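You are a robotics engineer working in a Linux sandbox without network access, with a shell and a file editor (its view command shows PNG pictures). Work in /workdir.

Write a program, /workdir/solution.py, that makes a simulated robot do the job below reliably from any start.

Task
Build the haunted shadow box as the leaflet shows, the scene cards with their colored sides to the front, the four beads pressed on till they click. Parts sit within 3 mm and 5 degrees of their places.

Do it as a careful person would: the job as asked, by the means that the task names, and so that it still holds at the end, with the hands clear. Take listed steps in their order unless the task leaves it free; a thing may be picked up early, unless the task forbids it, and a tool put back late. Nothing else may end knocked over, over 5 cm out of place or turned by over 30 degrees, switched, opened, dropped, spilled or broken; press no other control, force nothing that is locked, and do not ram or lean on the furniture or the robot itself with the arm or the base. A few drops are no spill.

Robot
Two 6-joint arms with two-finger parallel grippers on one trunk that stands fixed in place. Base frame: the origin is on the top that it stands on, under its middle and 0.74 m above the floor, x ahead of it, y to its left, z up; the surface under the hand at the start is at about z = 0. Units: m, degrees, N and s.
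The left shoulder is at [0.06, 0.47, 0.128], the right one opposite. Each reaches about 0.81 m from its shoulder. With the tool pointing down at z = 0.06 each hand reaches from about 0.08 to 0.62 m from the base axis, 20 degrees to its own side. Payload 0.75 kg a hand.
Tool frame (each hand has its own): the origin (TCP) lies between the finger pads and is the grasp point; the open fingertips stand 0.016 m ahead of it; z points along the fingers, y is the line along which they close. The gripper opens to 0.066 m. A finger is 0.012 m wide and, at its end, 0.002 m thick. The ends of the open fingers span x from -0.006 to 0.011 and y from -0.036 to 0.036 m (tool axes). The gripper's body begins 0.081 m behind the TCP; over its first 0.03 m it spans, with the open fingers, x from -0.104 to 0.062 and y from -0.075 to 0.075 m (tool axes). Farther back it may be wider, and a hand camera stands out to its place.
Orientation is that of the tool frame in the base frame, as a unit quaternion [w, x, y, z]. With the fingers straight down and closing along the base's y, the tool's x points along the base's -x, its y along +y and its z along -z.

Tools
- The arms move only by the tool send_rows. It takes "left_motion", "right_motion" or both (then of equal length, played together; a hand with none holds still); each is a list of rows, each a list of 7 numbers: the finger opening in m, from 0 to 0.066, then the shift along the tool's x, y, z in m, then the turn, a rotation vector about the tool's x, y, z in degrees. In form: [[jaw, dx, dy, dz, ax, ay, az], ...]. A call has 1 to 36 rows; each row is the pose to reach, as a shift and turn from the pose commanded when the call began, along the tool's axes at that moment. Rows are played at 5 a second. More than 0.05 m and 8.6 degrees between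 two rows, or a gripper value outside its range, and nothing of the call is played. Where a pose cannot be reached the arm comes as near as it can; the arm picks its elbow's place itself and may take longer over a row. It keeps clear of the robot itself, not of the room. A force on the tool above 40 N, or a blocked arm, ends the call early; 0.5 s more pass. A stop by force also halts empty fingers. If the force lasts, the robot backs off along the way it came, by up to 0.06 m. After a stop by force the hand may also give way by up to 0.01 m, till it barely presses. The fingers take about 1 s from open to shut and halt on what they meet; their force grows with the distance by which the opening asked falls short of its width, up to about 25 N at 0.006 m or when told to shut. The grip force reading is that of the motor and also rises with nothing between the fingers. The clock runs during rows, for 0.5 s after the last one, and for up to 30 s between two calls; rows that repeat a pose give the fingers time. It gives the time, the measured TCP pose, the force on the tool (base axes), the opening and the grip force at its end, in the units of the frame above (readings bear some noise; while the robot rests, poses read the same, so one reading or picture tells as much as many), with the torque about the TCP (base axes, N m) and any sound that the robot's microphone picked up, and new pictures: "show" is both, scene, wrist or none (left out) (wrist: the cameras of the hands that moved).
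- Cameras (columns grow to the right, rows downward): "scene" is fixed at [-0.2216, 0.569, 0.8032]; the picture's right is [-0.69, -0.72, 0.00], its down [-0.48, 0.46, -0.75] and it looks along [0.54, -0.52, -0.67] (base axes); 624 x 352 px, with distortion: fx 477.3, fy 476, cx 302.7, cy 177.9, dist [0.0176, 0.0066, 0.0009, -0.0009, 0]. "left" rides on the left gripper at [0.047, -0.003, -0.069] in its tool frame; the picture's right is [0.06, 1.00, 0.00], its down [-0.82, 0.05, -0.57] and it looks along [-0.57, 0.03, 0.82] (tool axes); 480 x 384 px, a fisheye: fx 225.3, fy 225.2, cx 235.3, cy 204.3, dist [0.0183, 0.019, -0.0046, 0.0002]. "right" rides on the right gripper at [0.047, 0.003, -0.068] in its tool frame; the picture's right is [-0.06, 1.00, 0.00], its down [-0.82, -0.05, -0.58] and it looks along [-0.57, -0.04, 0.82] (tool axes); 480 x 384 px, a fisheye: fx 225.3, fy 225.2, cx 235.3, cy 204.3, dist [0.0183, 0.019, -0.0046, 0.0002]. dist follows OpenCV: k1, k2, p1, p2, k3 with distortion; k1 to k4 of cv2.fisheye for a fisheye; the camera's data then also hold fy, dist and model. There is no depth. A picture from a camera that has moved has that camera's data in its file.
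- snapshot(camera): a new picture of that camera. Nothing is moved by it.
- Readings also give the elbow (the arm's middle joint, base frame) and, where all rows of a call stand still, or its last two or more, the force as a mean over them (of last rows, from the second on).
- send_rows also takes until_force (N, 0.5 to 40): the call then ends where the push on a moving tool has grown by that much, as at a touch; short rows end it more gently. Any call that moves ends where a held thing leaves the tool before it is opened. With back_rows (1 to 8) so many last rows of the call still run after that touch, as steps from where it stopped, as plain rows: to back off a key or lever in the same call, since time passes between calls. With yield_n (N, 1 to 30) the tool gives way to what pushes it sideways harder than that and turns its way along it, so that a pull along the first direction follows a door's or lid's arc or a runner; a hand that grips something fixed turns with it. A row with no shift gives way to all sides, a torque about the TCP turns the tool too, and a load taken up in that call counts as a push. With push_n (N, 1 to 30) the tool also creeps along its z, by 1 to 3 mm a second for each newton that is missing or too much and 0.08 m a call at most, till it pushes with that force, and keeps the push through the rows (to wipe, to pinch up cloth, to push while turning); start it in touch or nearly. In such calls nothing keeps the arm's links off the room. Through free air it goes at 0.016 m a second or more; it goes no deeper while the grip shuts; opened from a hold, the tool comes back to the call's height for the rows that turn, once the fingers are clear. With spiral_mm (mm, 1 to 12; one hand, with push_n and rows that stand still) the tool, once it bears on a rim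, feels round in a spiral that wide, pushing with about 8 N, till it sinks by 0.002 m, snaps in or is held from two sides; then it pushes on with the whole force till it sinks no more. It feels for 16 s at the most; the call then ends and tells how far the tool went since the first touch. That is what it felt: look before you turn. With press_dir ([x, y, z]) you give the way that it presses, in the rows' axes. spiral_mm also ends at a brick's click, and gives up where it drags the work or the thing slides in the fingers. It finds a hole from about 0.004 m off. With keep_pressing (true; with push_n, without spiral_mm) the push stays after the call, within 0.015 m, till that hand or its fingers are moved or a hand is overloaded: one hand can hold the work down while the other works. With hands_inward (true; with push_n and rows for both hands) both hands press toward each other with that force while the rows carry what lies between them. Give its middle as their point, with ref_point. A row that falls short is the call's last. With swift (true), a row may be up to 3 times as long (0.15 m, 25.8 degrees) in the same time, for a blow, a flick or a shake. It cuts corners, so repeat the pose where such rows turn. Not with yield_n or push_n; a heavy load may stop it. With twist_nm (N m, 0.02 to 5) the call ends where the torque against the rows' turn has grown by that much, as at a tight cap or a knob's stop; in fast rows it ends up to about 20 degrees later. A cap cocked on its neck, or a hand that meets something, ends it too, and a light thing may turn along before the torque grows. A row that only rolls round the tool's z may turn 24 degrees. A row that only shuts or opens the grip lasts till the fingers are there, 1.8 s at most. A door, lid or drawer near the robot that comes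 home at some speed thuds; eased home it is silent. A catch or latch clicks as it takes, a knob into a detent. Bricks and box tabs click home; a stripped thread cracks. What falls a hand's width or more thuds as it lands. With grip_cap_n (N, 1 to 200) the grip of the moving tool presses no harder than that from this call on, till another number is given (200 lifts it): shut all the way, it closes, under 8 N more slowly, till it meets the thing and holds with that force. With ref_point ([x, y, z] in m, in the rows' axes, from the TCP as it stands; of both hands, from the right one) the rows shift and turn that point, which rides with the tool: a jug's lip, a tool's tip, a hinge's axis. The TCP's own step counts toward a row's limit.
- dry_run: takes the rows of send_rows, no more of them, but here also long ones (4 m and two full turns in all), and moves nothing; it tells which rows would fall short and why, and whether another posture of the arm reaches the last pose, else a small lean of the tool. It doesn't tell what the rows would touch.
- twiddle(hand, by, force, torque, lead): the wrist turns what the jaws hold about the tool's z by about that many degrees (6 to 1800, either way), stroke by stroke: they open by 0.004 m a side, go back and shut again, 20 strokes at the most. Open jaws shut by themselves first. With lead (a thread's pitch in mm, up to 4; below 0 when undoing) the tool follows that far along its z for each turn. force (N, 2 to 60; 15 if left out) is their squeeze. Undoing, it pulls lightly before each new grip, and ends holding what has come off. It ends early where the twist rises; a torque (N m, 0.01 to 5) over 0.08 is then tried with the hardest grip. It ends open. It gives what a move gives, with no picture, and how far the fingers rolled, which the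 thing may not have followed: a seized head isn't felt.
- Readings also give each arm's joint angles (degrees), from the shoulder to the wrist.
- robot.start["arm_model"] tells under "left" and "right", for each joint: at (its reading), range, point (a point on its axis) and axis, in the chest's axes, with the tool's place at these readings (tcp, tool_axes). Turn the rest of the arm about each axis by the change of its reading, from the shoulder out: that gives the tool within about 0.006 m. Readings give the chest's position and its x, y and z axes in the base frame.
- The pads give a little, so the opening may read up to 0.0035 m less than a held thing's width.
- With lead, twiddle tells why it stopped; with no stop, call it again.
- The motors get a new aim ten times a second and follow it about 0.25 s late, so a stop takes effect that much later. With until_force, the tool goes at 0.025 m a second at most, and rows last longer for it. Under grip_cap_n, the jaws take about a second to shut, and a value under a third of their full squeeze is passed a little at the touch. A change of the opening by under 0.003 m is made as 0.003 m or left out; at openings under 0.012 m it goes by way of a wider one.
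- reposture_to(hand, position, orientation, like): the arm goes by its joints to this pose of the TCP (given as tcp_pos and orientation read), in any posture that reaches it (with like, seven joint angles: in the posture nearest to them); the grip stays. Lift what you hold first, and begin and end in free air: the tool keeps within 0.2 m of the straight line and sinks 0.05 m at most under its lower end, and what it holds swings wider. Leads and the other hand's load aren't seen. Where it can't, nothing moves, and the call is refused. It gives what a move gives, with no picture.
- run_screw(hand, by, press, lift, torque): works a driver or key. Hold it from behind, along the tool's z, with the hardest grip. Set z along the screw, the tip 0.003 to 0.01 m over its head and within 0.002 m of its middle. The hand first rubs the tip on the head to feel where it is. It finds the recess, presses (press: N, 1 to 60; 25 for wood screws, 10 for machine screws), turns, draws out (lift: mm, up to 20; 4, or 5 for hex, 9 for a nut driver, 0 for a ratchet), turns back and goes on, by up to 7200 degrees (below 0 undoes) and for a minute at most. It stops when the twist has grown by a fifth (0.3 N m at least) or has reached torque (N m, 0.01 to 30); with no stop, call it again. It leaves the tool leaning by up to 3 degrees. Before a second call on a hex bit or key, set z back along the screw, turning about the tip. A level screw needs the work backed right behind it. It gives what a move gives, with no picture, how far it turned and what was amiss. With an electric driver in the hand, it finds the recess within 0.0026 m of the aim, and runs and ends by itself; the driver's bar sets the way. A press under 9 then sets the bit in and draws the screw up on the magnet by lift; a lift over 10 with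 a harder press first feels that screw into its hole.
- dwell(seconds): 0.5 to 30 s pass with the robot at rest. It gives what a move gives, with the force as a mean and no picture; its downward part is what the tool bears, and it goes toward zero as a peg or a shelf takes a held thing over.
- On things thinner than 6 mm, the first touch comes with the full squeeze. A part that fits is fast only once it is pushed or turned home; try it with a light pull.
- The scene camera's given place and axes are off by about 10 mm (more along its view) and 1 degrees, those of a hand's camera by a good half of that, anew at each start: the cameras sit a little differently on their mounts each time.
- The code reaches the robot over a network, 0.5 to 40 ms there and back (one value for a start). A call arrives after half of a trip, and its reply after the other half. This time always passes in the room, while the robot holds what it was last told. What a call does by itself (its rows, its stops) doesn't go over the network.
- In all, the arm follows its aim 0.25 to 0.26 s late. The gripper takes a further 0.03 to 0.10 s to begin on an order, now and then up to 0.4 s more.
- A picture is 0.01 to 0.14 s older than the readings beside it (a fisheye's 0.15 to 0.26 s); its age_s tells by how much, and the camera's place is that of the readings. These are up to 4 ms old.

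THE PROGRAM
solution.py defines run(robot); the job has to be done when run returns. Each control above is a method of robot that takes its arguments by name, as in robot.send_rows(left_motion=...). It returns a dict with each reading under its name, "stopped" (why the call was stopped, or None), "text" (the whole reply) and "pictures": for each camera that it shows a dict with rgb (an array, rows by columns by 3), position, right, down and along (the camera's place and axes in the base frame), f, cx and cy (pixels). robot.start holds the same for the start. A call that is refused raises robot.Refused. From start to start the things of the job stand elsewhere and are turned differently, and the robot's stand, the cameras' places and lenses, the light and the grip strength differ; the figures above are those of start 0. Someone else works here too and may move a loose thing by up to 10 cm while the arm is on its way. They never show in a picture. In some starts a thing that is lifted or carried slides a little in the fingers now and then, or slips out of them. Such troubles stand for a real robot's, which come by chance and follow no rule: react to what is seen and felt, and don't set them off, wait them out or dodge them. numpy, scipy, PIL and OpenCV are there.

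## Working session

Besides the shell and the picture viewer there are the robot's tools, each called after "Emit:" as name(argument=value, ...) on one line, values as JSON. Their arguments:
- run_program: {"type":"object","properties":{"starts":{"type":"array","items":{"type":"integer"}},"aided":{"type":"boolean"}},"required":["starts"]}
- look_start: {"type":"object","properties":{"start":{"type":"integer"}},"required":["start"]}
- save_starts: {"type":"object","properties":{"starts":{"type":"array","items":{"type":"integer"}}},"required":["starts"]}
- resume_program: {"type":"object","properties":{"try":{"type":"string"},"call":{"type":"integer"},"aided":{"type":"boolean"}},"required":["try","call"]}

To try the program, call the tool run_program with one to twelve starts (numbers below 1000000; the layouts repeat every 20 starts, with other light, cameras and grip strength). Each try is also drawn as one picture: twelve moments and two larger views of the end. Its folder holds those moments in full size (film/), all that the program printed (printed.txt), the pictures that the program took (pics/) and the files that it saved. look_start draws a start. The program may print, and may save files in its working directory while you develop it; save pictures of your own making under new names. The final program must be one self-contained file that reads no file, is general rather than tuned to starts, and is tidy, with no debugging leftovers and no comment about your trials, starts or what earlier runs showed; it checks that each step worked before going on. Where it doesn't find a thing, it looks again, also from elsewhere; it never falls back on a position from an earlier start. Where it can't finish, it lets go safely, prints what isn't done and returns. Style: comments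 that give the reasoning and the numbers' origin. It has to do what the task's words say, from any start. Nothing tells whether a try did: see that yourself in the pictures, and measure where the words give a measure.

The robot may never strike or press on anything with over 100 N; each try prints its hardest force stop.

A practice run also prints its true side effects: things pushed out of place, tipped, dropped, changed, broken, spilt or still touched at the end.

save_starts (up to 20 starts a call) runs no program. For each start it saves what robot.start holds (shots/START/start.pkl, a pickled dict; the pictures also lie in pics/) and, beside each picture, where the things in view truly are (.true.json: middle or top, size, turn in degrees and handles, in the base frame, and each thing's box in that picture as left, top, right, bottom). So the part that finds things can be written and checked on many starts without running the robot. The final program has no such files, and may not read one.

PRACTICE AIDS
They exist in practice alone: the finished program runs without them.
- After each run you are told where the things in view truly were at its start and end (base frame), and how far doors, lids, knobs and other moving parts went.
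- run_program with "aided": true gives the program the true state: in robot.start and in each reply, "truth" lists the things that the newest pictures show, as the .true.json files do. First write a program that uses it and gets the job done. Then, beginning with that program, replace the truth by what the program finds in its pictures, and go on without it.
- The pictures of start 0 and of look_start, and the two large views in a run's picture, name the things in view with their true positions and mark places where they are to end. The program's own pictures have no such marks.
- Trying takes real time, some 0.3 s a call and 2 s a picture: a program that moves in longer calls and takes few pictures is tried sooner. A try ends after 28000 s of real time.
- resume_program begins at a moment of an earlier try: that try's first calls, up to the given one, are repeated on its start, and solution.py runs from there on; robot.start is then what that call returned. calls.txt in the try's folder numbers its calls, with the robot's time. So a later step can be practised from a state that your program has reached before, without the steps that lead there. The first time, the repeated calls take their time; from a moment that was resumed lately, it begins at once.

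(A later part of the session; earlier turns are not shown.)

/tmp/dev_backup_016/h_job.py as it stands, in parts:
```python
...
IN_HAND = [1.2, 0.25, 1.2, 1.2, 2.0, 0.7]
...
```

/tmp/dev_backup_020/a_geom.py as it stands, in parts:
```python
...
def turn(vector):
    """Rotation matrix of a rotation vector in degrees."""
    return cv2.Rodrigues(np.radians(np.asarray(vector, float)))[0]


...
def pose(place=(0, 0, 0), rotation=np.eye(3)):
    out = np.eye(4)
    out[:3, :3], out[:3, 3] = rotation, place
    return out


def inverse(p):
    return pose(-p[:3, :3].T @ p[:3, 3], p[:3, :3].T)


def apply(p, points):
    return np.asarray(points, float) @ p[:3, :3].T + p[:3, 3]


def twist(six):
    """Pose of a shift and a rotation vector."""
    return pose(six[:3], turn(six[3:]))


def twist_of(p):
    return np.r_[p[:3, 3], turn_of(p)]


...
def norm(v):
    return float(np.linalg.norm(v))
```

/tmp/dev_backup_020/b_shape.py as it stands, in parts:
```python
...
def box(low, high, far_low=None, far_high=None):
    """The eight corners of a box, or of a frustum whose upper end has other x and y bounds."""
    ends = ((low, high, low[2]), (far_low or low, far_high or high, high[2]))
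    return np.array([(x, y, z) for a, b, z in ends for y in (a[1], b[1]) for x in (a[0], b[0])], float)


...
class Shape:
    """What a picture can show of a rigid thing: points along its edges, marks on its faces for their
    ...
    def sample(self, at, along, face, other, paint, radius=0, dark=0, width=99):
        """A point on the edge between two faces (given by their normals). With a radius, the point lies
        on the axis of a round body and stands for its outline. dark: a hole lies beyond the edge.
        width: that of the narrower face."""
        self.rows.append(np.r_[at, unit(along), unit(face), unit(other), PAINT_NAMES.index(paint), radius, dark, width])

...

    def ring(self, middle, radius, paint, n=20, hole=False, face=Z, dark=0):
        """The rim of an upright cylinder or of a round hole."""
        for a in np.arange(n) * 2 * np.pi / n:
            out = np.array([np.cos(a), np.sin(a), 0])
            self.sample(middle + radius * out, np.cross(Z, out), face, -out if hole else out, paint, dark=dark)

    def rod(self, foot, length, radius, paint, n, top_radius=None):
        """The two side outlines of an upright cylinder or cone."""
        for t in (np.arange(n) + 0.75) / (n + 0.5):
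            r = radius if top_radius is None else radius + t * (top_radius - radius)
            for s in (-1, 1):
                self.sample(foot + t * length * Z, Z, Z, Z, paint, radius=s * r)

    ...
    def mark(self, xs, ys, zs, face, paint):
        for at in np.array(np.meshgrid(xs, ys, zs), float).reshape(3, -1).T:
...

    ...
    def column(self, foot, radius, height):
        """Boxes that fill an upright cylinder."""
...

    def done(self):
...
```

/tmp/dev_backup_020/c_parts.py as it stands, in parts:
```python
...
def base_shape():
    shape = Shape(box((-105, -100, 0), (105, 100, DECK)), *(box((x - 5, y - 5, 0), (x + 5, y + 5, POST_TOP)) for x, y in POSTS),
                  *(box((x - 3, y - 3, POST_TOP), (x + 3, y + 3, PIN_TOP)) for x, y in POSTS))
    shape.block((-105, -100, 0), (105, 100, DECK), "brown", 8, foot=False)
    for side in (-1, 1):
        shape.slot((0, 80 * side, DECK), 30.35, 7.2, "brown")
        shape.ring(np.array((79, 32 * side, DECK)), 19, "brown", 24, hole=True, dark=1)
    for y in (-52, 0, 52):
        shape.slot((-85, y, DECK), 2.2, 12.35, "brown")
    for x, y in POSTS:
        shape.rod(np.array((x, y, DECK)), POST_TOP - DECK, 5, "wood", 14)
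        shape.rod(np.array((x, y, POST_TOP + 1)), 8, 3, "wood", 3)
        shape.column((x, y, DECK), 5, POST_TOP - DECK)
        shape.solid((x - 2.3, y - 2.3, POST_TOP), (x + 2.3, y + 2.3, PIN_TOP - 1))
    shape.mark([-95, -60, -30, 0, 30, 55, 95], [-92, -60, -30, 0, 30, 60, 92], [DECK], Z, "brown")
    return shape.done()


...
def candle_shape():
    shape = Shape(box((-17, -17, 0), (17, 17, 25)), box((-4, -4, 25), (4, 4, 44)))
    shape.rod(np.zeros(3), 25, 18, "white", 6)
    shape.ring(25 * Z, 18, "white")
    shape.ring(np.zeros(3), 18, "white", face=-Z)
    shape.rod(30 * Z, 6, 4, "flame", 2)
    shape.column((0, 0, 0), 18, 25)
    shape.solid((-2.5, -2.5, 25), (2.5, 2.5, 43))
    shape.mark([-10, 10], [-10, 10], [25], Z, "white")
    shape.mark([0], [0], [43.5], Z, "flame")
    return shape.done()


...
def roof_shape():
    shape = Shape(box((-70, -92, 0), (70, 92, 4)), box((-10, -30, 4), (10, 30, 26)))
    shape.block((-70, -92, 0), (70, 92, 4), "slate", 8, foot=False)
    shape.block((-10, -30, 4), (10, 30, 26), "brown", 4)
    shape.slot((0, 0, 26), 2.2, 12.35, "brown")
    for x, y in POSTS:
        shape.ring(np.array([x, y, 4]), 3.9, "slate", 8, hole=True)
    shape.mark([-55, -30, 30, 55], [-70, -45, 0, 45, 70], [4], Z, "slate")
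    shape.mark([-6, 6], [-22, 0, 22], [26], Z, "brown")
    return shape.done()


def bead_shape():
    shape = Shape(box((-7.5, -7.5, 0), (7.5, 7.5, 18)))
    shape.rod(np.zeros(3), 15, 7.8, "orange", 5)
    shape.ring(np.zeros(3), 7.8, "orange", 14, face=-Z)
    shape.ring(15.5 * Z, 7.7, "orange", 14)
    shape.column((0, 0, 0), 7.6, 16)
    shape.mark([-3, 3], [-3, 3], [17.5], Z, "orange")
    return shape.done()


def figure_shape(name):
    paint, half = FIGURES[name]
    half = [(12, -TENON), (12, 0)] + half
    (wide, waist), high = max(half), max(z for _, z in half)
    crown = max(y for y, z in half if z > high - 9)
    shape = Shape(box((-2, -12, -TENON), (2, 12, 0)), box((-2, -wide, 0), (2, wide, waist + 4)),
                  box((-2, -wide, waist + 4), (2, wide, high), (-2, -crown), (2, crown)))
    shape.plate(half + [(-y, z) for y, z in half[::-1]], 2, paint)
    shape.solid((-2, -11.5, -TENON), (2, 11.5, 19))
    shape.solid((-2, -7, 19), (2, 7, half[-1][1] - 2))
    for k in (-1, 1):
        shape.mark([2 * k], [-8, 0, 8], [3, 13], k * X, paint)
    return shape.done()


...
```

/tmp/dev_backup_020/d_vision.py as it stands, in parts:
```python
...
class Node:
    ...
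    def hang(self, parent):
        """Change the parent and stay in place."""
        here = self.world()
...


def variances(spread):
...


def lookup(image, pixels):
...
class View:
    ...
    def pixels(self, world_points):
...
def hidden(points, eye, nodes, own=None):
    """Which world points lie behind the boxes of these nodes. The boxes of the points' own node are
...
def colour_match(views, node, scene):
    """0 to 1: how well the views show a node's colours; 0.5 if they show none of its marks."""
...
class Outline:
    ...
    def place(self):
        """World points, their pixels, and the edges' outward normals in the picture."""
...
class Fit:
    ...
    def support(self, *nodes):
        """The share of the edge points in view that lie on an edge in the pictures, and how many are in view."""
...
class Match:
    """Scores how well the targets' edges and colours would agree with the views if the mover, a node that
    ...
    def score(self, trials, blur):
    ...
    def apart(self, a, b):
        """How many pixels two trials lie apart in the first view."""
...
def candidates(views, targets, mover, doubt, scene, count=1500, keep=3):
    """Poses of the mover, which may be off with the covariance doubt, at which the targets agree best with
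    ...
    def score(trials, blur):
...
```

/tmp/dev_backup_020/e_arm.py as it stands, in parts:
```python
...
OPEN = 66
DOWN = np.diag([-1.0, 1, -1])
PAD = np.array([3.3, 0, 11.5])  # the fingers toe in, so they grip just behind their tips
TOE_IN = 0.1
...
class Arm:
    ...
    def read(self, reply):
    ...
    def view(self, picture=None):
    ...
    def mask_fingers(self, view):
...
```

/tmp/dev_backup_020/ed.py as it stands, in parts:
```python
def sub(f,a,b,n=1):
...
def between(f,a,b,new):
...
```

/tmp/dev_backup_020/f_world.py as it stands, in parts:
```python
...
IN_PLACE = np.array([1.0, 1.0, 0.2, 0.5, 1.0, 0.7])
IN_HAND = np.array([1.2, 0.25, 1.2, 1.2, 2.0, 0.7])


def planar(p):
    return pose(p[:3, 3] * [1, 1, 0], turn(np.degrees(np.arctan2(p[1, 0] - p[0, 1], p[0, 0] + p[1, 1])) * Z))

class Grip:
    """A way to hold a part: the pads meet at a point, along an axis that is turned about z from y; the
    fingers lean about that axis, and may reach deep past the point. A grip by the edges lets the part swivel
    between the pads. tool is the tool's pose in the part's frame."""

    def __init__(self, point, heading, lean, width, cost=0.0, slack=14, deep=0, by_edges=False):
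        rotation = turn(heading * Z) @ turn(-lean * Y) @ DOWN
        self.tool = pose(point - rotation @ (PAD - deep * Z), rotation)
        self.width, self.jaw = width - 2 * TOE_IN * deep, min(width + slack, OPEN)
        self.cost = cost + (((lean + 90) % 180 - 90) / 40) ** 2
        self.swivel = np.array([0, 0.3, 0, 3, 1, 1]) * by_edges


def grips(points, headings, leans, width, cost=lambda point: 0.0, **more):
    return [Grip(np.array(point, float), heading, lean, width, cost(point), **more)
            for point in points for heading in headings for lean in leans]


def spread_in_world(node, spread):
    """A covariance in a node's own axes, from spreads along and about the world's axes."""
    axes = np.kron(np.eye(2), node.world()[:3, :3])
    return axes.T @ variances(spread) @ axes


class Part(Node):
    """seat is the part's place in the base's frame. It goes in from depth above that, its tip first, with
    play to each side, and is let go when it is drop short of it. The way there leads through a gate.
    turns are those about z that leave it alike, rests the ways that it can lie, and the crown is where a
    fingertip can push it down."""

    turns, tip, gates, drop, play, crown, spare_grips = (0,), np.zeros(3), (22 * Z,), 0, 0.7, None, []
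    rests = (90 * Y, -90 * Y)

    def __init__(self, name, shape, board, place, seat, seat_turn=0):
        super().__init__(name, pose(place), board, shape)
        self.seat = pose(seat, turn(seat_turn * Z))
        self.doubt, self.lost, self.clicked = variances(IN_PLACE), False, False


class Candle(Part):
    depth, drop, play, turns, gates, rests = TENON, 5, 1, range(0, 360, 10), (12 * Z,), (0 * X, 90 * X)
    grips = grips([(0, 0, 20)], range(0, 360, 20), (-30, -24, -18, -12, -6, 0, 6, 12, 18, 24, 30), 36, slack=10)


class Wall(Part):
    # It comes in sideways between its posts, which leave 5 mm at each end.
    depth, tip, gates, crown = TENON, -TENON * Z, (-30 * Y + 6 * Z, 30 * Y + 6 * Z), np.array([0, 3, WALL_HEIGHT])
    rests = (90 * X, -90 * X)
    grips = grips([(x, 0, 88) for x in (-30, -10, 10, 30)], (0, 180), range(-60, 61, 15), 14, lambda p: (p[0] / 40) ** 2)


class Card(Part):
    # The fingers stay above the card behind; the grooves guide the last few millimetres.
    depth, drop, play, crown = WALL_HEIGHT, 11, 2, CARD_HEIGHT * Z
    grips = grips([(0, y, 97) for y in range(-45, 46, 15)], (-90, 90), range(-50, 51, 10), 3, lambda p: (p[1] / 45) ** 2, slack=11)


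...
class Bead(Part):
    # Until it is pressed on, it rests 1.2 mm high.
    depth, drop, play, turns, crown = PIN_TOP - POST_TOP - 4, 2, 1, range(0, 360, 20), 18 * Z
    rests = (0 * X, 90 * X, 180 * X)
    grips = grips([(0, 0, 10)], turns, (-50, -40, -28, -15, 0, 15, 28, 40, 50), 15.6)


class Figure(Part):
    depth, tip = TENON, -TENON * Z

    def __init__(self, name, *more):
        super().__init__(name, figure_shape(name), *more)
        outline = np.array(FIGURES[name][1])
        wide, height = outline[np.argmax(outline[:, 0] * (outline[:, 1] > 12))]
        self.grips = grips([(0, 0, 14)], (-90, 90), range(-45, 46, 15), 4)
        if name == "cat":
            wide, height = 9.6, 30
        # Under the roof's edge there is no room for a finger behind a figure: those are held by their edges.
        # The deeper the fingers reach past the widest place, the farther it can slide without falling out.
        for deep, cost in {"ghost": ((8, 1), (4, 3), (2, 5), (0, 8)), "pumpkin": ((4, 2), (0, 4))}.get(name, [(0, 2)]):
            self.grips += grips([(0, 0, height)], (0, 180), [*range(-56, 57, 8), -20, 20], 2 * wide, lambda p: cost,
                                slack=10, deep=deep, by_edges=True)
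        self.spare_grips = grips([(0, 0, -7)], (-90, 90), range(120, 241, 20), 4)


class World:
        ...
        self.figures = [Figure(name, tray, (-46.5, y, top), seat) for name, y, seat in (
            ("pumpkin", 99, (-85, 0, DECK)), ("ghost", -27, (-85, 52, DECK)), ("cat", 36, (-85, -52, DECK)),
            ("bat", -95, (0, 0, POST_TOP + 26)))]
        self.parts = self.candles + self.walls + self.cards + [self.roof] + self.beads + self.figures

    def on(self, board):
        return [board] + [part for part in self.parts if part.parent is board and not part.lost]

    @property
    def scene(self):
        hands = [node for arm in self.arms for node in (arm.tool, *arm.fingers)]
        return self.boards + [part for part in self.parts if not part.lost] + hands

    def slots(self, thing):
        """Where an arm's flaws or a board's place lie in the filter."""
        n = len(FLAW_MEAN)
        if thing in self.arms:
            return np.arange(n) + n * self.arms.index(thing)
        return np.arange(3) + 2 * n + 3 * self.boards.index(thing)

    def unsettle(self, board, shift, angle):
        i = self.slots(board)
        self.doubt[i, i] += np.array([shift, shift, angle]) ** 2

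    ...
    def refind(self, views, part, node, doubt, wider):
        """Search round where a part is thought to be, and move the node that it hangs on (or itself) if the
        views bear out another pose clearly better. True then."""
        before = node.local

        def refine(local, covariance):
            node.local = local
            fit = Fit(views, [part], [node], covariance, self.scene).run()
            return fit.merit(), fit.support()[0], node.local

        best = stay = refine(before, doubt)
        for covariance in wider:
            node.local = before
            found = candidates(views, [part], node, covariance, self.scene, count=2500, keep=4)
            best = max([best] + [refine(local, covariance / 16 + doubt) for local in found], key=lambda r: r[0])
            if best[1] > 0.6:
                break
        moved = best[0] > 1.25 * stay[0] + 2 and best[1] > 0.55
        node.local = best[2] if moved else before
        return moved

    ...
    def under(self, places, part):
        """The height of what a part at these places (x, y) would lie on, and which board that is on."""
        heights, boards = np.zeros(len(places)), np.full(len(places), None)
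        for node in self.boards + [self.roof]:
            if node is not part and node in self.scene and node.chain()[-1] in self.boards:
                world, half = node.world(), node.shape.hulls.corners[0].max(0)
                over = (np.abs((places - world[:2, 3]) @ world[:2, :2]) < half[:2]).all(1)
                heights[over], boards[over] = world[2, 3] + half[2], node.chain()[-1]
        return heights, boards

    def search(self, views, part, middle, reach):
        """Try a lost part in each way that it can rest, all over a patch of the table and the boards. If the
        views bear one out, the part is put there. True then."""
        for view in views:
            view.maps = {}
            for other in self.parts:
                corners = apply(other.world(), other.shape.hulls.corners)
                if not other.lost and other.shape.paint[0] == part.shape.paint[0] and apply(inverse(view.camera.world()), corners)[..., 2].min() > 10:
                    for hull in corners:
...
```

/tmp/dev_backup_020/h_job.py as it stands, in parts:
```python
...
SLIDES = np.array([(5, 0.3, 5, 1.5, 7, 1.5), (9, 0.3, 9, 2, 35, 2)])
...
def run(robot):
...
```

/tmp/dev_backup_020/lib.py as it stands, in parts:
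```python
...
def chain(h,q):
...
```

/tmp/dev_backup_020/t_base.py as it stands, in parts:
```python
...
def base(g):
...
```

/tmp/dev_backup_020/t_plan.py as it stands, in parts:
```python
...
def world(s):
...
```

```bash
cd /workdir/dev; cat t_slide.py t_plan.py ed.py sum.sh
```

```text
import pickle,sys,glob,re
sys.path.insert(0,'/workdir/dev')
from a_geom import *
np.set_printoptions(precision=1,suppress=True)
PAD=np.array([3.3,0,11.5])
for d in sorted(glob.glob(f'/workdir/runs/{sys.argv[1]}_start*')):
    L=pickle.load(open(d+'/log.pkl','rb'));print(d.split('/')[-1]);last={}
    for i,p in enumerate(L):
        if 'poses' not in p: continue
        tools=[t for n,t in p['poses'] if n=='palm'];t=tools[p['hand']=='right']@pose(PAD)
        if p['opening']>45: 
            for k in [k for k in last if k[0]==p['hand']]: del last[k]
            continue
        for k,(n,P) in enumerate(p['poses'][3:21]):
            rel=inverse(t)@P;key=(p['hand'],k)
            if key in last and key[1]==last.get((p['hand'],'cur')):
                ch=twist_of(rel@inverse(last[key]))
                if 2.5<norm(ch)<60: print('   ',i,p['call'],n,ch,p['opening'])
            last[key]=rel
        M=[m for m in pickle.load(open(d+'/moves.pkl','rb')) if m['n']<=p['call'] and m['hand']==p['hand']][-1]
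        if M['held']:
            c=[(norm((inverse(t)@P)[:3,3]),k) for k,(n,P) in enumerate(p['poses'][3:21]) if n==M['held']];last[p['hand'],'cur']=min(c)[1]
        else: last.pop((p['hand'],'cur'),None)
import pickle,time,sys,json,glob
from g_plan import *
np.set_printoptions(precision=1,suppress=True,linewidth=200)
class Fake: pass
def world(s):
    r=Fake();r.start=pickle.load(open(f'../shots/{s}/start.pkl','rb'));w=World(r)
    for a in w.arms:
        p=r.start['pictures'][a.name];a.camera.local=inverse(links(a.shoulder,a.q)[0])@pose(1000*np.array(p['position']),Rotation.from_matrix(np.array([p['right'],p['down'],p['along']],float).T).as_matrix())
    T=json.load(open(glob.glob(f'../shots/{s}/**/*scene.true.json',recursive=True)[0]))['things']
    g=lambda n:[pose([t['centre'][0]*1000,t['centre'][1]*1000,0],turn(Z*(t['yaw']+90))) for t in T if n in t['name']][0]
    w.base.local=g('base');w.rack.local=g('purple')@pose((0,35,0));w.tray.local=g('roof')@pose((-51,-34,0))
    w.room=Hulls.join([room_hulls(),leaflet_hulls(w.rack.local[0,3]+150)])
    return w
def show(g):
    if g is None: return None
    R=g.tool[:3,:3];return f'pad{apply(g.tool,PAD)} z{R[:,2]*10} x{R[:,0]*10}'
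if __name__=='__main__':
  for s in eval(sys.argv[1]):
    w=world(s);P=Planner(w);print('start',s,twist_of(w.base.local)[[0,1,5]])
    for part in w.parts:
        if len(sys.argv)<3 or any(k in part.name for k in sys.argv[2].split(',')):
          t=time.time();c,arm,g,how=P.first_grip(part)
          if len(sys.argv)>2 or c>10.5 : print(f'  {part.name:12s} {how} {c:5.1f}',arm and arm.name,show(g),f'{time.time()-t:.1f}s',flush=True)
        part.parent,part.local=w.base,part.seat.copy()
def sub(f,a,b,n=1):
    s=open(f).read();assert a in s,(f,a);open(f,'w').write(s.replace(a,b) if n==0 else s.replace(a,b,n))
def between(f,a,b,new):
    s=open(f).read();i=s.index(a);j=s.index(b,i) if b else len(s);open(f,'w').write(s[:i]+new+s[j:])
for d in /workdir/runs/$1_start*; do echo "== $(basename $d) snaps: $(grep -c -i 'heard.*snap' $d/dbg.txt) hovers $(grep -c ^hover $d/dbg.txt)"; grep -v "^  \[\|^      \|^grip\|^hover\|^probe\|^seen\|^end\|^press\|^checkpoint\|^=====\|^rocked\|^slid\|^dbg" $d/dbg.txt | cut -c1-150 | grep -v -i "heard.*snap" | head -${2:-16}; done
```

```bash
cd /workdir/dev
python3 - <<'E'
from ed import *
between('b_shape.py','    def ring(self','    def rod(self','''    def ring(self, middle, radius, paint, n, face=(0, 1), other=(1, 0), **more):
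        """A rim round an upright axis. The normals of its two faces are given outward and upward."""
        for a in np.arange(n) * 2 * np.pi / n:
            axes = np.array([(np.cos(a), np.sin(a), 0), Z])
            self.sample(middle + radius * axes[0], np.cross(Z, axes[0]), face @ axes, other @ axes, paint, **more)

''')
sub('c_parts.py','19, "brown", 24, hole=True, dark=1)','19, "brown", 24, other=(-1, 0), dark=1)')
sub('c_parts.py','shape.ring(25 * Z, 18, "white")','shape.ring(25 * Z, 18, "white", 20)')
sub('c_parts.py','shape.ring(np.zeros(3), 18, "white", face=-Z)','shape.ring(np.zeros(3), 18, "white", 20, face=(0, -1))')
sub('c_parts.py','3.9, "slate", 8, hole=True)','3.9, "slate", 8, other=(-1, 0))')
between('c_parts.py','def bead_shape','def figure_shape','''def bead_shape():
    """A cap with a rounded shoulder, which shows only as an outline, and a flat dome."""
    shape = Shape(box((-7.5, -7.5, 0), (7.5, 7.5, 18)))
    shape.rod(np.zeros(3), 14, 7.9, "orange", 5)
    shape.ring(np.zeros(3), 7.9, "orange", 16, face=(0, -1))
    shape.ring(14.5 * Z, 7.8, "orange", 16, face=(1, 0.5), width=0)
    shape.ring(17.2 * Z, 6.4, "orange", 16, face=(0.15, 1), other=(1, 0.5))
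    shape.column((0, 0, 0), 7.6, 15)
    shape.mark([-3, 3], [-3, 3], [17.5], Z, "orange")
    for way in (X, Y, -X, -Y):
        shape.mark([7.9 * way[0]], [7.9 * way[1]], [4, 11], way, "orange")
    return shape.done()


''')
E
cat > t_hold.py <<'E'
"""replay check_hold: false alarms and synthetic slides. t_hold.py 'glob' 'names' [slide]"""
import pickle,glob,sys,re
from h_job import *
from t_plan import world
np.set_printoptions(precision=1,suppress=True,linewidth=200)
w=world(0);rng=np.random.default_rng(0);SL=len(sys.argv)>3
def load(ps):
    nodes=w.boards+w.parts
    for n,(_,P) in zip(nodes,ps[0]['poses']): n.parent=None;n.local=P.copy();n.lost=False
    rest=[P for _,P in ps[0]['poses'][len(nodes):]]
    for a,k in zip(w.arms,(0,3)):
        a.tool.local=rest[k];a.held=None
        for f,P in zip(a.fingers,rest[k+1:k+3]): f.local=inverse(rest[k])@P
    vs=[]
    for p in ps:
        a=w.arms[p['hand']=='right'];a.camera.local=p['mount'];v=a.mask_fingers(a.view(p));v.arm=a;vs.append(v)
    return vs
if __name__=='__main__':
  res={}
  for d in sorted(glob.glob('../runs/'+sys.argv[1])):
    L=pickle.load(open(d+'/log.pkl','rb'));T=open(d+'/dbg.txt').read()
    for k,sec in re.findall(r'checkpoint (\d+) call \d+\n(.*?)(?=checkpoint|\Z)',T,re.S):
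        part=w.parts[int(k)]
        if not any(n in part.name for n in sys.argv[2].split(',')): continue
        last=None
        for pics,slid in re.findall(r'fit pics (\[[\d, ]*\])[^\n]*\n(?:      [^\n]*\n)*slid \[([^\]]*)\]',sec):
            ps=[L[i] for i in eval(pics)];vs=load(ps);arm=vs[-1].arm;slid=np.array(slid.split(),float)
            arm.pinch.local=pose(PAD);part.hang(arm.pinch);arm.held=part
            arm.pinch.local=true=pose(PAD)@inverse(twist(slid)) if norm(slid)>4 else pose(PAD)
            if norm(slid)>4 and SL: continue
            sw=np.array([0,.3,0,3,1,1])*(isinstance(part,Figure) and part.name!='bat')
            s=np.zeros(6)
            if SL:
                a=rng.uniform(0,6.3);s[[0,2]]=rng.uniform(3,8)*np.array([np.cos(a),np.sin(a)]);s[4]=rng.normal()*8
                arm.pinch.local=true@inverse(twist(s))
            doubt=variances(IN_HAND/2+sw/2);wider=[variances(x+2*sw) for x in SLIDES]
            moved=w.refind(vs,part,arm.pinch,doubt,wider)
            f=Fit(vs,[part],[arm.pinch],doubt+(wider[0]/16 if moved else 0),w.scene).run()
            e=twist_of(inverse(true)@arm.pinch.local)
            tip=norm((apply(arm.pinch.local@part.local,part.tip)-apply(true@part.local,part.tip)))
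            res.setdefault(part.name.split()[-1],[]).append((moved,f.support()[0],tip>1.5))
            if (tip>1.5 if SL else moved or norm(slid)>4): print(d[8:],part.name,pics,'moved' if moved else 'stay','err',e,'was',slid if not SL else s,np.round(f.support(),2)*[100,1])
  for n,r in res.items(): print(n,len(r),np.round(np.mean(r,0)*100),'min share',round(min(x[1] for x in r),2))
E
export OMP_NUM_THREADS=1; (timeout 550 python3 t_hold.py '0[12][91]_start*' bead > /tmp/o1.txt &  timeout 550 python3 t_hold.py '0[12][91]_start*' ghost,cat,pump,bat > /tmp/o2.txt; wait); cat /tmp/o1.txt /tmp/o2.txt
```

```text
019_start20 bead [128, 129] stay err [ 0.3 -0.  -0.1  0.  -0.4 -0. ] was [-0.2 -0.1 -0.4  0.7  8.7  0.2] [87. 39.]
019_start20 bead [130, 131] moved err [ 0.4  0.1  0.6 -0.3 -8.9 -0.5] was [-0.1 -0.   0.   0.2 -0.4 -0. ] [97. 34.]
019_start20 bead [132, 133] moved err [ 0.3  0.   0.1 -0.1 -4.1 -0.1] was [ 0.1 -0.   0.3  0.  -0.2 -0. ] [89. 36.]
019_start25 bead [115, 116] stay err [-0.3 -0.   0.3  0.   0.4 -0. ] was [-0.9 -0.1 -0.3 -0.3  8.9 -0.5] [78. 40.]
019_start25 bead [117, 118] moved err [ 0.5  0.   0.6  0.  -8.1 -0.3] was [ 0.   0.  -0.   0.1  0.  -0. ] [93. 30.]
019_start31 bead [107, 108] stay err [-0.1  0.   0.4  0.1  0.1 -0. ] was [-0.1 -0.2  0.2  0.3 13.9 -0.3] [95. 44.]
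019_start31 bead [110, 111] moved err [  0.2   0.1  -0.   -0.6 -11.4  -0.5] was [-0.1  0.  -0.1  0.2 -0.5 -0. ] [92. 40.]
021_start40 bead [108, 109] stay err [ 0.5 -0.   0.1  0.1 -0.  -0. ] was [ 0.3 -0.1 -0.1  0.8 13.8 -0.2] [93. 43.]
021_start40 bead [111, 112] moved err [-0.3 -0.   0.   0.9 -7.2 -0.4] was [-0.6 -0.  -0.   1.5 -4.3 -1.1] [72. 36.]
bead 121 [ 4. 88.  2.] min share 0.64
019_start22 cat [155, 156] moved err [ 0.2 -0.3 -0.3 -0.5 -0.4 -1.9] was [ 0.2  0.1 -0.2 -0.2  0.5  0. ] [88. 41.]
019_start22 bat [162, 163] moved err [ 0.1 -0.  -0.   0.  -0.   0. ] was [-0.5  0.  -0.9 -0.  -0.4  0.2] [88. 69.]
019_start25 ghost [153, 154] moved err [ 0.3 -0.2 -0.1 -1.7 -5.3 -1.4] was [ 0.3 -0.4 -0.4 -0.5 -6.1 -0.9] [92. 25.]
019_start28 ghost [153, 154] moved err [ 0.1  0.2 -2.4  1.4 -8.3  0. ] was [ 0.2  0.4 -2.5  2.  -8.4  0.1] [92. 25.]
019_start29 ghost [159, 160] moved err [ 0.  -0.1 -0.3  0.2 -0.6 -0.2] was [-0.1 -0.   0.  -0.2 -0.5 -0.2] [91. 45.]
019_start31 pumpkin [145, 146] stay err [-0.2 -0.  -0.1 -0.4 -0.1  0.1] was [-0.9 -0.2  1.1 -4.4 13.3 -3.5] [95. 22.]
019_start31 pumpkin [147, 148] moved err [ -1.1  -0.1  -1.5   7.3 -11.   -2.9] was [-3.3 -0.4  0.2  8.5 -4.7 -0.8] [99. 70.]
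019_start31 pumpkin [151, 152] moved err [ 2.1  0.1 -2.   0.1 -6.4 -0.1] was [ 2.1  0.1 -2.   0.1 -6.4 -0. ] [92. 62.]
pumpkin 51 [ 4. 93.  2.] min share 0.81
ghost 48 [ 6. 91.  4.] min share 0.81
cat 42 [ 2. 85.  0.] min share 0.56
bat 44 [ 2. 90.  0.] min share 0.78
```

```bash
cd /workdir/dev; export OMP_NUM_THREADS=1; sed -i 's/moved = best\[0\] > 1.25 \* stay\[0\] + 2/moved = best[0] > 1.35 * stay[0] + 3/' f_world.py; (timeout 570 python3 t_hold.py '019_start2[0-5]' bead,ghost,cat,pump,bat s > /tmp/o1.txt &  timeout 570 python3 t_hold.py '019_start2[0-3]' card,wall,roof,candle s > /tmp/o2.txt; wait); cat /tmp/o1.txt /tmp/o2.txt
```

```text
019_start20 bead [126, 127] stay err [-1.4  0.   2.1 -0.1 10.   0. ] was [  2.    0.   -2.4   0.  -10.    0. ] [59. 46.]
019_start20 ghost [158, 159] moved err [-3.2 -0.8 -1.  -2.2  8.7 -0.6] was [-3.7  0.   4.5  0.  12.1  0. ] [61. 93.]
019_start20 ghost [160, 161] moved err [ 0.4  0.2  0.1 -3.1  1.6  0.3] was [-3.9  0.  -2.7  0.   2.1  0. ] [86. 22.]
019_start20 cat [165, 166] moved err [ 2.9  0.4  3.  -4.  -1.3 -1.3] was [ 3.2  0.  -2.6  0.  15.7  0. ] [65. 49.]
019_start20 cat [169, 170] moved err [ 3.3 -0.2 -5.6 -2.8  0.8 -4.9] was [0.5 0.  7.4 0.  5.3 0. ] [82. 22.]
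019_start21 bead [117, 118] stay err [  7.   -0.   -1.1  -0.  -14.2  -0. ] was [-7.3  0.   2.8  0.  14.6  0. ] [30. 20.]
019_start21 cat [158, 159] stay err [-1.4 -0.3  1.6  3.3 -2.3  0.4] was [ 2.9  0.  -1.3  0.   5.   0. ] [70. 54.]
019_start21 cat [160, 161] stay err [ 1.2  0.2  1.7 -4.4  1.6 -0.2] was [-2.3  0.  -2.1  0.  -4.7  0. ] [81. 36.]
019_start21 cat [162, 163] moved err [ 12.8  -0.   -8.7   1.1 -17.8  -0.6] was [6.8 0.  0.7 0.  1.6 0. ] [75. 28.]
019_start22 bead [126, 127] stay err [-1.8  0.   2.4 -0.   6.3 -0. ] was [ 1.5  0.  -2.7  0.  -6.4  0. ] [71. 31.]
019_start22 ghost [146, 147] moved err [-0.3 -0.2  0.3 -2.6  3.  -0. ] was [ 4.9  0.  -5.5  0.   0.7  0. ] [91. 45.]
019_start22 ghost [148, 149] moved err [ 0.2  0.3 -0.1  5.7 -6.5 -0.7] was [-4.5  0.   6.6  0.   7.3  0. ] [92. 26.]
019_start22 cat [155, 156] moved err [ 1.8  0.9  1.1 -1.5 -2.1 -2.5] was [-3.8  0.  -6.8  0.  -1.2  0. ] [76. 37.]
019_start22 cat [157, 158] moved err [-5.6  0.8  2.4  6.2 11.5 -5.8] was [  0.    0.   -7.3   0.  -15.5   0. ] [79. 14.]
019_start23 pumpkin [139, 140] stay err [ 7.3  0.2 -1.4  0.   1.3 -0.2] was [-7.5  0.   1.3  0.  -1.6  0. ] [77. 47.]
019_start23 ghost [158, 159] moved err [ 4.6 -0.7 -5.4 -9.8 -4.3 -3.8] was [-7.9  0.   0.5  0.  -9.5  0. ] [79. 14.]
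019_start23 cat [165, 166] moved err [-0.7 -0.1  2.7 -5.7  4.4 -0.4] was [ 2.4  0.  -5.5  0.  -2.8  0. ] [82. 38.]
019_start23 cat [167, 168] moved err [ 0.2  0.1  1.7 -8.9  7.2 -1.2] was [ 2.9  0.  -1.7  0.  14.1  0. ] [67. 15.]
019_start24 bead [121, 122] moved err [-1.  -0.2  0.   0.4 -3.7  0.1] was [ 3.5  0.  -7.1  0.   8.3  0. ] [80. 44.]
019_start24 ghost [146, 147] moved err [-0.1 -0.6 -1.2  3.8 -2.6  1.3] was [-3.1  0.  -1.9  0.   5.1  0. ] [84. 62.]
019_start24 ghost [148, 149] moved err [-0.6 -0.5  1.2 -2.3  0.1 -0.9] was [-2.8  0.  -6.5  0.   4.5  0. ] [97. 30.]
019_start24 cat [155, 156] moved err [ 2.9  1.1  2.5 -3.  -1.6 -2.5] was [-6.4  0.  -3.1  0.   5.1  0. ] [68. 47.]
019_start24 cat [157, 158] moved err [-0.5 -0.2  0.5  2.4 -1.3  0.7] was [  3.2   0.   -7.3   0.  -16.2   0. ] [88. 25.]
019_start25 ghost [159, 160] stay err [-3.6  0.   0.   0.3 -7.5  0. ] was [ 3.5  0.  -0.5  0.   7.6  0. ] [48. 21.]
019_start25 cat [168, 169] moved err [ 9.   0.1 -9.7 -2.1 91.6 -0.7] was [-3.4  0.   4.5  0.  -3.2  0. ] [42. 19.]
bead 50 [94. 84.  8.] min share 0.3
pumpkin 20 [95. 93.  5.] min share 0.77
ghost 20 [95. 86. 40.] min share 0.48
cat 18 [89. 77. 67.] min share 0.42
bat 20 [95. 88.  0.] min share 0.8
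019_start21 candle [14, 15] moved err [ 0.8  0.1 -0.2  1.4 -6.8  0.3] was [-1.8  0.  -7.5  0.   4.6  0. ] [82. 49.]
019_start21 candle [16, 17] moved err [ 0.7  0.  -0.1 -0.3 -9.5  0.6] was [-0.9  0.  -7.6  0.  13.5  0. ] [69. 36.]
019_start21 purple card [67, 68] moved err [-3.9  0.1 -2.3  0.1 -0.  -0. ] was [-1.2  0.   4.9  0.  10.6  0. ] [87. 92.]
019_start21 white card [95, 96] moved err [-0.9  0.1  1.3  0.8 -0.3  0.3] was [-4.9  0.   2.3  0.   4.1  0. ] [86. 51.]
019_start22 candle [17, 18] moved err [ 1.7  0.2 -1.1  0.4 -3.  -0.4] was [3.  0.  6.8 0.  7.3 0. ] [92. 40.]
019_start22 wall [33, 34] stay err [-1.   0.2 -1.  -0.3  0.1 -0.1] was [ 2.5  0.   4.3  0.  -3.5  0. ] [ 84. 204.]
019_start22 blue card [56, 57] stay err [ 2.6 -0.  -1.7 -0.   0.2 -0.1] was [-2.5  0.   2.1  0.  -3.8  0. ] [94. 68.]
019_start23 blue card [56, 57] stay err [ 1.6  0.1  0.3  0.1 -1.6  0.5] was [-3.1  0.  -1.9  0.   5.1  0. ] [87. 67.]
019_start23 purple card [66, 67] moved err [ 4.1 -0.  -1.5 -0.   0.  -0. ] was [-6.4  0.  -3.1  0.   5.1  0. ] [ 87. 100.]
019_start23 black card [78, 79] stay err [ 5.4  0.  -2.3  0.  -0.1  0.1] was [-5.5  0.   2.2  0.   0.4  0. ] [ 79. 111.]
candle 16 [100.  83.  19.] min share 0.69
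wall 28 [89. 93.  4.] min share 0.84
card 60 [88. 90. 10.] min share 0.73
roof 8 [75. 92.  0.] min share 0.88
```

```bash
cd /workdir/dev; python3 - <<'E'
from ed import *
# ---------------- world: grips and rests
between('f_world.py','class Grip:','def grips(','''class Grip:
    """A way to hold a part: the pads meet at a point, along an axis that is turned about z from y; the
    fingers lean about that axis, and may reach deep past the point. A grip by the edges lets the part swivel
    between the pads. For a part that lies flat, the fingertips sink on from there until they touch what it
    lies on. tool is the tool's pose in the part's frame."""

    def __init__(self, point, heading, lean, width, cost=0.0, slack=14, deep=0, by_edges=False, sink=0):
        rotation = turn(heading * Z) @ turn(-lean * Y) @ DOWN
        self.tool = pose(point - rotation @ (PAD - deep * Z), rotation)
        self.width, self.jaw, self.sink = width - 2 * TOE_IN * max(deep, 0), min(width + slack, OPEN), sink
        self.cost = cost + (((lean + 45 + 45 * (not sink)) % (90 + 90 * (not sink)) - 45 - 45 * (not sink)) / 40) ** 2
        self.swivel = np.array([0, 0.3, 0, 3, 1, 1]) * by_edges


''')
sub('f_world.py','''        self.cost = cost + (((lean + 45 + 45 * (not sink)) % (90 + 90 * (not sink)) - 45 - 45 * (not sink)) / 40) ** 2
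''','''        self.cost = cost + (0 if sink else ((lean + 90) % 180 - 90) / 40) ** 2
''')
between('f_world.py','def spread_in_world','def spread_in_world','''def flat_grips(point, headings, width, thickness, **more):
    """Grips from either face by the edges of a flat piece. They stop with the fingertips, which are 10 wide,
    3 short of the other face."""
    return [Grip(np.array(point, float), heading, side * (90 + slant), width, (slant / 15) ** 2, by_edges=True, sink=3, **more,
                 deep=(thickness / 2 - 3 - 5 * np.sin(np.radians(abs(slant)))) / np.cos(np.radians(slant)) - (FINGER[0, 2] - PAD[2]))
            for heading in headings for side in (-1, 1) for slant in range(-45, 46, 15)]


''')
between('f_world.py','    turns are those about z','    def __init__(self, name, shape, board','''    turns are those about z that leave it alike, rests the ways that it can lie (the handiest first), and the
    crown is where a fingertip can push it down. It is seated with one of its grips; the spare ones serve to
    take it up or hand it on."""

    turns, tip, gates, drop, play, crown, spare_grips = (0,), np.zeros(3), (22 * Z,), 0, 0.7, None, []

''')
sub('f_world.py','''        self.doubt, self.lost, self.clicked = variances(IN_PLACE), False, False
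''','''        self.doubt, self.lost, self.suspect, self.clicked = variances(IN_PLACE), False, False, False
        self.corners = shape.hulls.corners.reshape(-1, 3)
        self.middle, self.size = (self.corners.min(0) + self.corners.max(0)) / 2, np.ptp(self.corners, axis=0).max()
''')
sub('f_world.py','''(12 * Z,), (0 * X, 90 * X)
''','''(12 * Z,), (0 * Y, 90 * Y)
''')
sub('f_world.py','''18, 24, 30), 36, slack=10)
''','''18, 24, 30), 36, slack=10)
    spare_grips = grips([(0, 0, 15)], range(0, 360, 20), (-60, -50, -40, 40, 50, 60), 36)
''')
sub('f_world.py','''    rests = (90 * X, -90 * X)
''','''    rests = (0 * X, 90 * Y, -90 * Y, 180 * X, 90 * X, -90 * X)
''')
sub('f_world.py','''14, lambda p: (p[0] / 40) ** 2)
''','''14, lambda p: (p[0] / 40) ** 2)
    spare_grips = (grips([(-30, 0, 40)], (0,), (60, 90, 120), 14) + grips([(30, 0, 40)], (0,), (-60, -90, -120), 14)
                   + grips([(30, 0, 40)], (180,), (60, 90, 120), 14) + grips([(-30, 0, 40)], (180,), (-60, -90, -120), 14)
                   + grips([(0, 0, 10)], (0, 180), (150, 180, 210), 14)
                   + grips([(0, 0, -8)], (-90, 90), (-135, -120, -105, 105, 120, 135), 60, deep=-1.5))
''')
sub('f_world.py','''    depth, drop, play, crown = WALL_HEIGHT, 11, 2, CARD_HEIGHT * Z
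''','''    depth, drop, play, crown, rests = WALL_HEIGHT, 11, 2, CARD_HEIGHT * Z, (0 * Y, 90 * Y, -90 * Y)
''')
sub('f_world.py','''    rests = (0 * X, 90 * X, 180 * X)
    grips = grips([(0, 0, 10)], turns, (-50, -40, -28, -15, 0, 15, 28, 40, 50), 15.6)
''','''    rests = (0 * Y, 90 * Y, 180 * Y)
    grips = grips([(0, 0, 10)], turns, (-50, -40, -28, -15, 0, 15, 28, 40, 50), 15.6)
    spare_grips = grips([(0, 0, 10)], turns, (-140, -130, -80, -65, -50, 50, 65, 80, 130, 140), 15.6, lambda p: 2, deep=-2.5)
''')
sub('f_world.py','''    depth, tip = TENON, -TENON * Z

    def __init__(self, name, *more):''','''    depth, tip, rests = TENON, -TENON * Z, (90 * Y, 0 * X, 90 * X, 180 * X)

    def __init__(self, name, *more):''')
sub('f_world.py','''        self.spare_grips = grips([(0, 0, -7)], (-90, 90), range(120, 241, 20), 4)
''','''        self.spare_grips = (grips([(0, 0, -7), (0, 0, 14)], (-90, 90), range(0, 360, 20), 4, lambda p: 1)
                            + flat_grips((0, 0, -8), (0, 180), 24, 4, slack=10))
        if name in ("cat", "pumpkin"):
            self.spare_grips += flat_grips((0, 0, height), (0, 180), 2 * wide, 4, slack=10)
''')
between('f_world.py','    def search(self',None,'''    def placings(self, views, part, rotations, places, resting):
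        """Score a part in each of these orientations with its middle at each of the places, or resting on
        them. A view counts where it can see the place. Gives a few poses for each orientation, the best first."""
        centre, found = places.mean(0), []
        eyes, probes = [view.camera.world()[:3, 3] for view in views], places + 4 * Z * resting
        weights = [lookup(view.open, view.pixels(probes)[None])[0] * ~hidden(probes, eye, self.things) for view, eye in zip(views, eyes)]
        blurs = [max(round(view.focal[0] * part.size / 14 / norm(eye - centre)), 2) for view, eye in zip(views, eyes)]
        for rotation in rotations:
            foot = rotation @ part.middle
            foot[2] = (part.corners @ rotation[2]).min() if resting else foot[2]
            part.local, trials = pose(centre - foot, rotation), np.c_[(places - centre) @ rotation, 0 * places]
            scores = sum(weight * Match([view], [part], part, [part]).score(trials, blur)
                         for view, weight, blur in zip(views, weights, blurs)) / (sum(weights) + 0.3)
            for _ in range(4 if resting else 1):
                k = scores.argmax()
                found.append((scores[k], pose(places[k] - foot, rotation)))
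                scores[np.linalg.norm(places - places[k], axis=1) < part.size / 2] = -9
        return [local for _, local in sorted(found, key=lambda f: -f[0])]

    def rest_placings(self, views, part, middle, reach):
        """The same for each way that a part can rest, all over a patch of the table and the boards."""
        steps = np.arange(-reach, reach, max(part.size / 14, 2.5))
        places = np.array(np.meshgrid(steps, steps)).reshape(2, -1).T
        places = middle[:2] + places[np.linalg.norm(places, axis=1) < reach]
        return self.placings(views, part, part.orientations(part.rests), np.c_[places, self.under(places, part)[0]], True)

    def bear_out(self, views, part, local, spread):
        """Fit a part from near a pose. Gives how well the views then bear it out (0 to 1), the pose and its doubt."""
        part.local, scene = local, self.things + [part]
        doubt = spread_in_world(part, spread)
        part.local = candidates(views, [part], part, doubt, scene, count=500, keep=1)[0]
        fit = Fit(views, [part], [part], doubt, scene).run()
        share, count = fit.support()
        return share * count / (count + 10) * min(colour_match(views, part, scene) / 0.4, 1), part.local, fit.covariance

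    def spots(self, views, part, middle, reach):
        """Where in a patch a lost part most likely is, the best first."""
        tried = []
        for local in self.rest_placings(views, part, middle, reach):
            if len(tried) < 8 and all(norm(apply(local, part.middle) - apply(other, part.middle)) > part.size / 2 for other in tried):
                tried.append(local)
        results = sorted((self.bear_out(views, part, local, LEANING) for local in tried), key=lambda r: -r[0])
        print("dbg", [(round(merit, 2), apply(local, part.middle).round()) for merit, local, _ in results[:4]])
        return [apply(local, part.middle) for merit, local, _ in results if merit > 0.25]

    def identify(self, views, part, spot):
        """Try a lost part at a spot in every orientation. If near views bear one out, it is put there. True then."""
        steps = np.arange(-2, 3) * max(part.size / 14, 2.5)
        places = spot + np.array(np.meshgrid(steps, steps, steps)).reshape(3, -1).T
        resting, seat = self.rest_placings(views, part, spot, part.size / 2), self.base.local @ part.seat
        loose = self.placings(views, part, part.orientations(part.tilts()), places, False)
        results = [self.bear_out(views, part, local, LYING) for local in resting[:6] + [seat]]
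        # It takes more to believe that it leans on something than that it lies flat.
        results += [(0.9 * merit, *rest) for merit, *rest in (self.bear_out(views, part, local, LEANING) for local in loose[:14])]
        merit, part.local, doubt = max(results, key=lambda r: r[0])
        print("dbg", merit, np.round([r[0] for r in results], 2), apply(part.local, part.middle), part.local[2, :3])
        if merit < 0.5:
            return False
        # A round part is taken as turned so that one of its grips closes level.
        spin = np.degrees(np.arctan2(part.local[2, 1], part.local[2, 0])) * (len(part.turns) > 1)
        part.local, part.lost = part.local @ pose(rotation=turn(spin * Z)), False
        part.doubt = spread_in_world(part, IN_PLACE if merit in [r[0] for r in results[:7]] else [1] * 6)
        part.hang(self.under(apply(part.local, part.middle)[None, :2], part)[1][0])
        return True
''')
sub('f_world.py','''IN_HAND = np.array([1.2, 0.25, 1.2, 1.2, 2.0, 0.7])
''','''IN_HAND = np.array([1.2, 0.25, 1.2, 1.2, 2.0, 0.7])
# How far a lost part may be from a pose of the search's grid (world axes) if it lies flat, and if it leans.
LYING, LEANING = (3, 3, 0.2, 0.3, 0.3, 7), (3, 3, 3, 9, 9, 8)
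''')
sub('f_world.py','''np.ptp(self.corners, axis=0).max()
''','''np.ptp(self.corners, axis=0).max()

    def tilts(self):
        """Turns that bring each side of the part to the top, about 25 degrees apart."""
        return [tilt * (turn(way * Z) @ Y) for tilt in np.linspace(0, 180, 8) for way in np.linspace(
            0, 360, 1 + int(14 * np.sin(np.radians(tilt))) * (len(self.turns) == 1), endpoint=False)]

    def orientations(self, tilts):
        return [turn(yaw * Z) @ turn(tilt) for tilt in tilts
                for yaw in range(0, 360, 360 if len(self.turns) > 1 and abs(turn(tilt)[2, 2]) > 0.99 else 18)]
''')
sub('f_world.py','''    @property
    def scene(self):
        hands = [node for arm in self.arms for node in (arm.tool, *arm.fingers)]
        return self.boards + [part for part in self.parts if not part.lost] + hands
''','''    @property
    def things(self):
        return self.boards + [part for part in self.parts if not part.lost]

    @property
    def scene(self):
        return self.things + [node for arm in self.arms for node in (arm.tool, *arm.fingers)]
''')
sub('f_world.py','''node in self.scene and node.chain()''','''node in self.things and node.chain()''')
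E
grep -n "part.lost\|\.lost" *.py | grep -v "^t_\|^harness"
```

```text
f_world.py:63:        self.doubt, self.lost, self.suspect, self.clicked = variances(IN_PLACE), False, False, False
f_world.py:161:        return [board] + [part for part in self.parts if part.parent is board and not part.lost]
f_world.py:165:        return self.boards + [part for part in self.parts if not part.lost]
f_world.py:357:        part.local, part.lost = part.local @ pose(rotation=turn(spin * Z)), False
h_job.py:128:                part.lost, arm = False, views[0].arm
h_job.py:134:                part.lost = True
h_job.py:189:            part.local, part.lost = before, True
h_job.py:316:        part.lost = True
h_job.py:353:                    part.local[2, 3], part.lost = 0, True
h_job.py:361:        if part.lost:
h_job.py:413:            part.lost = True
```

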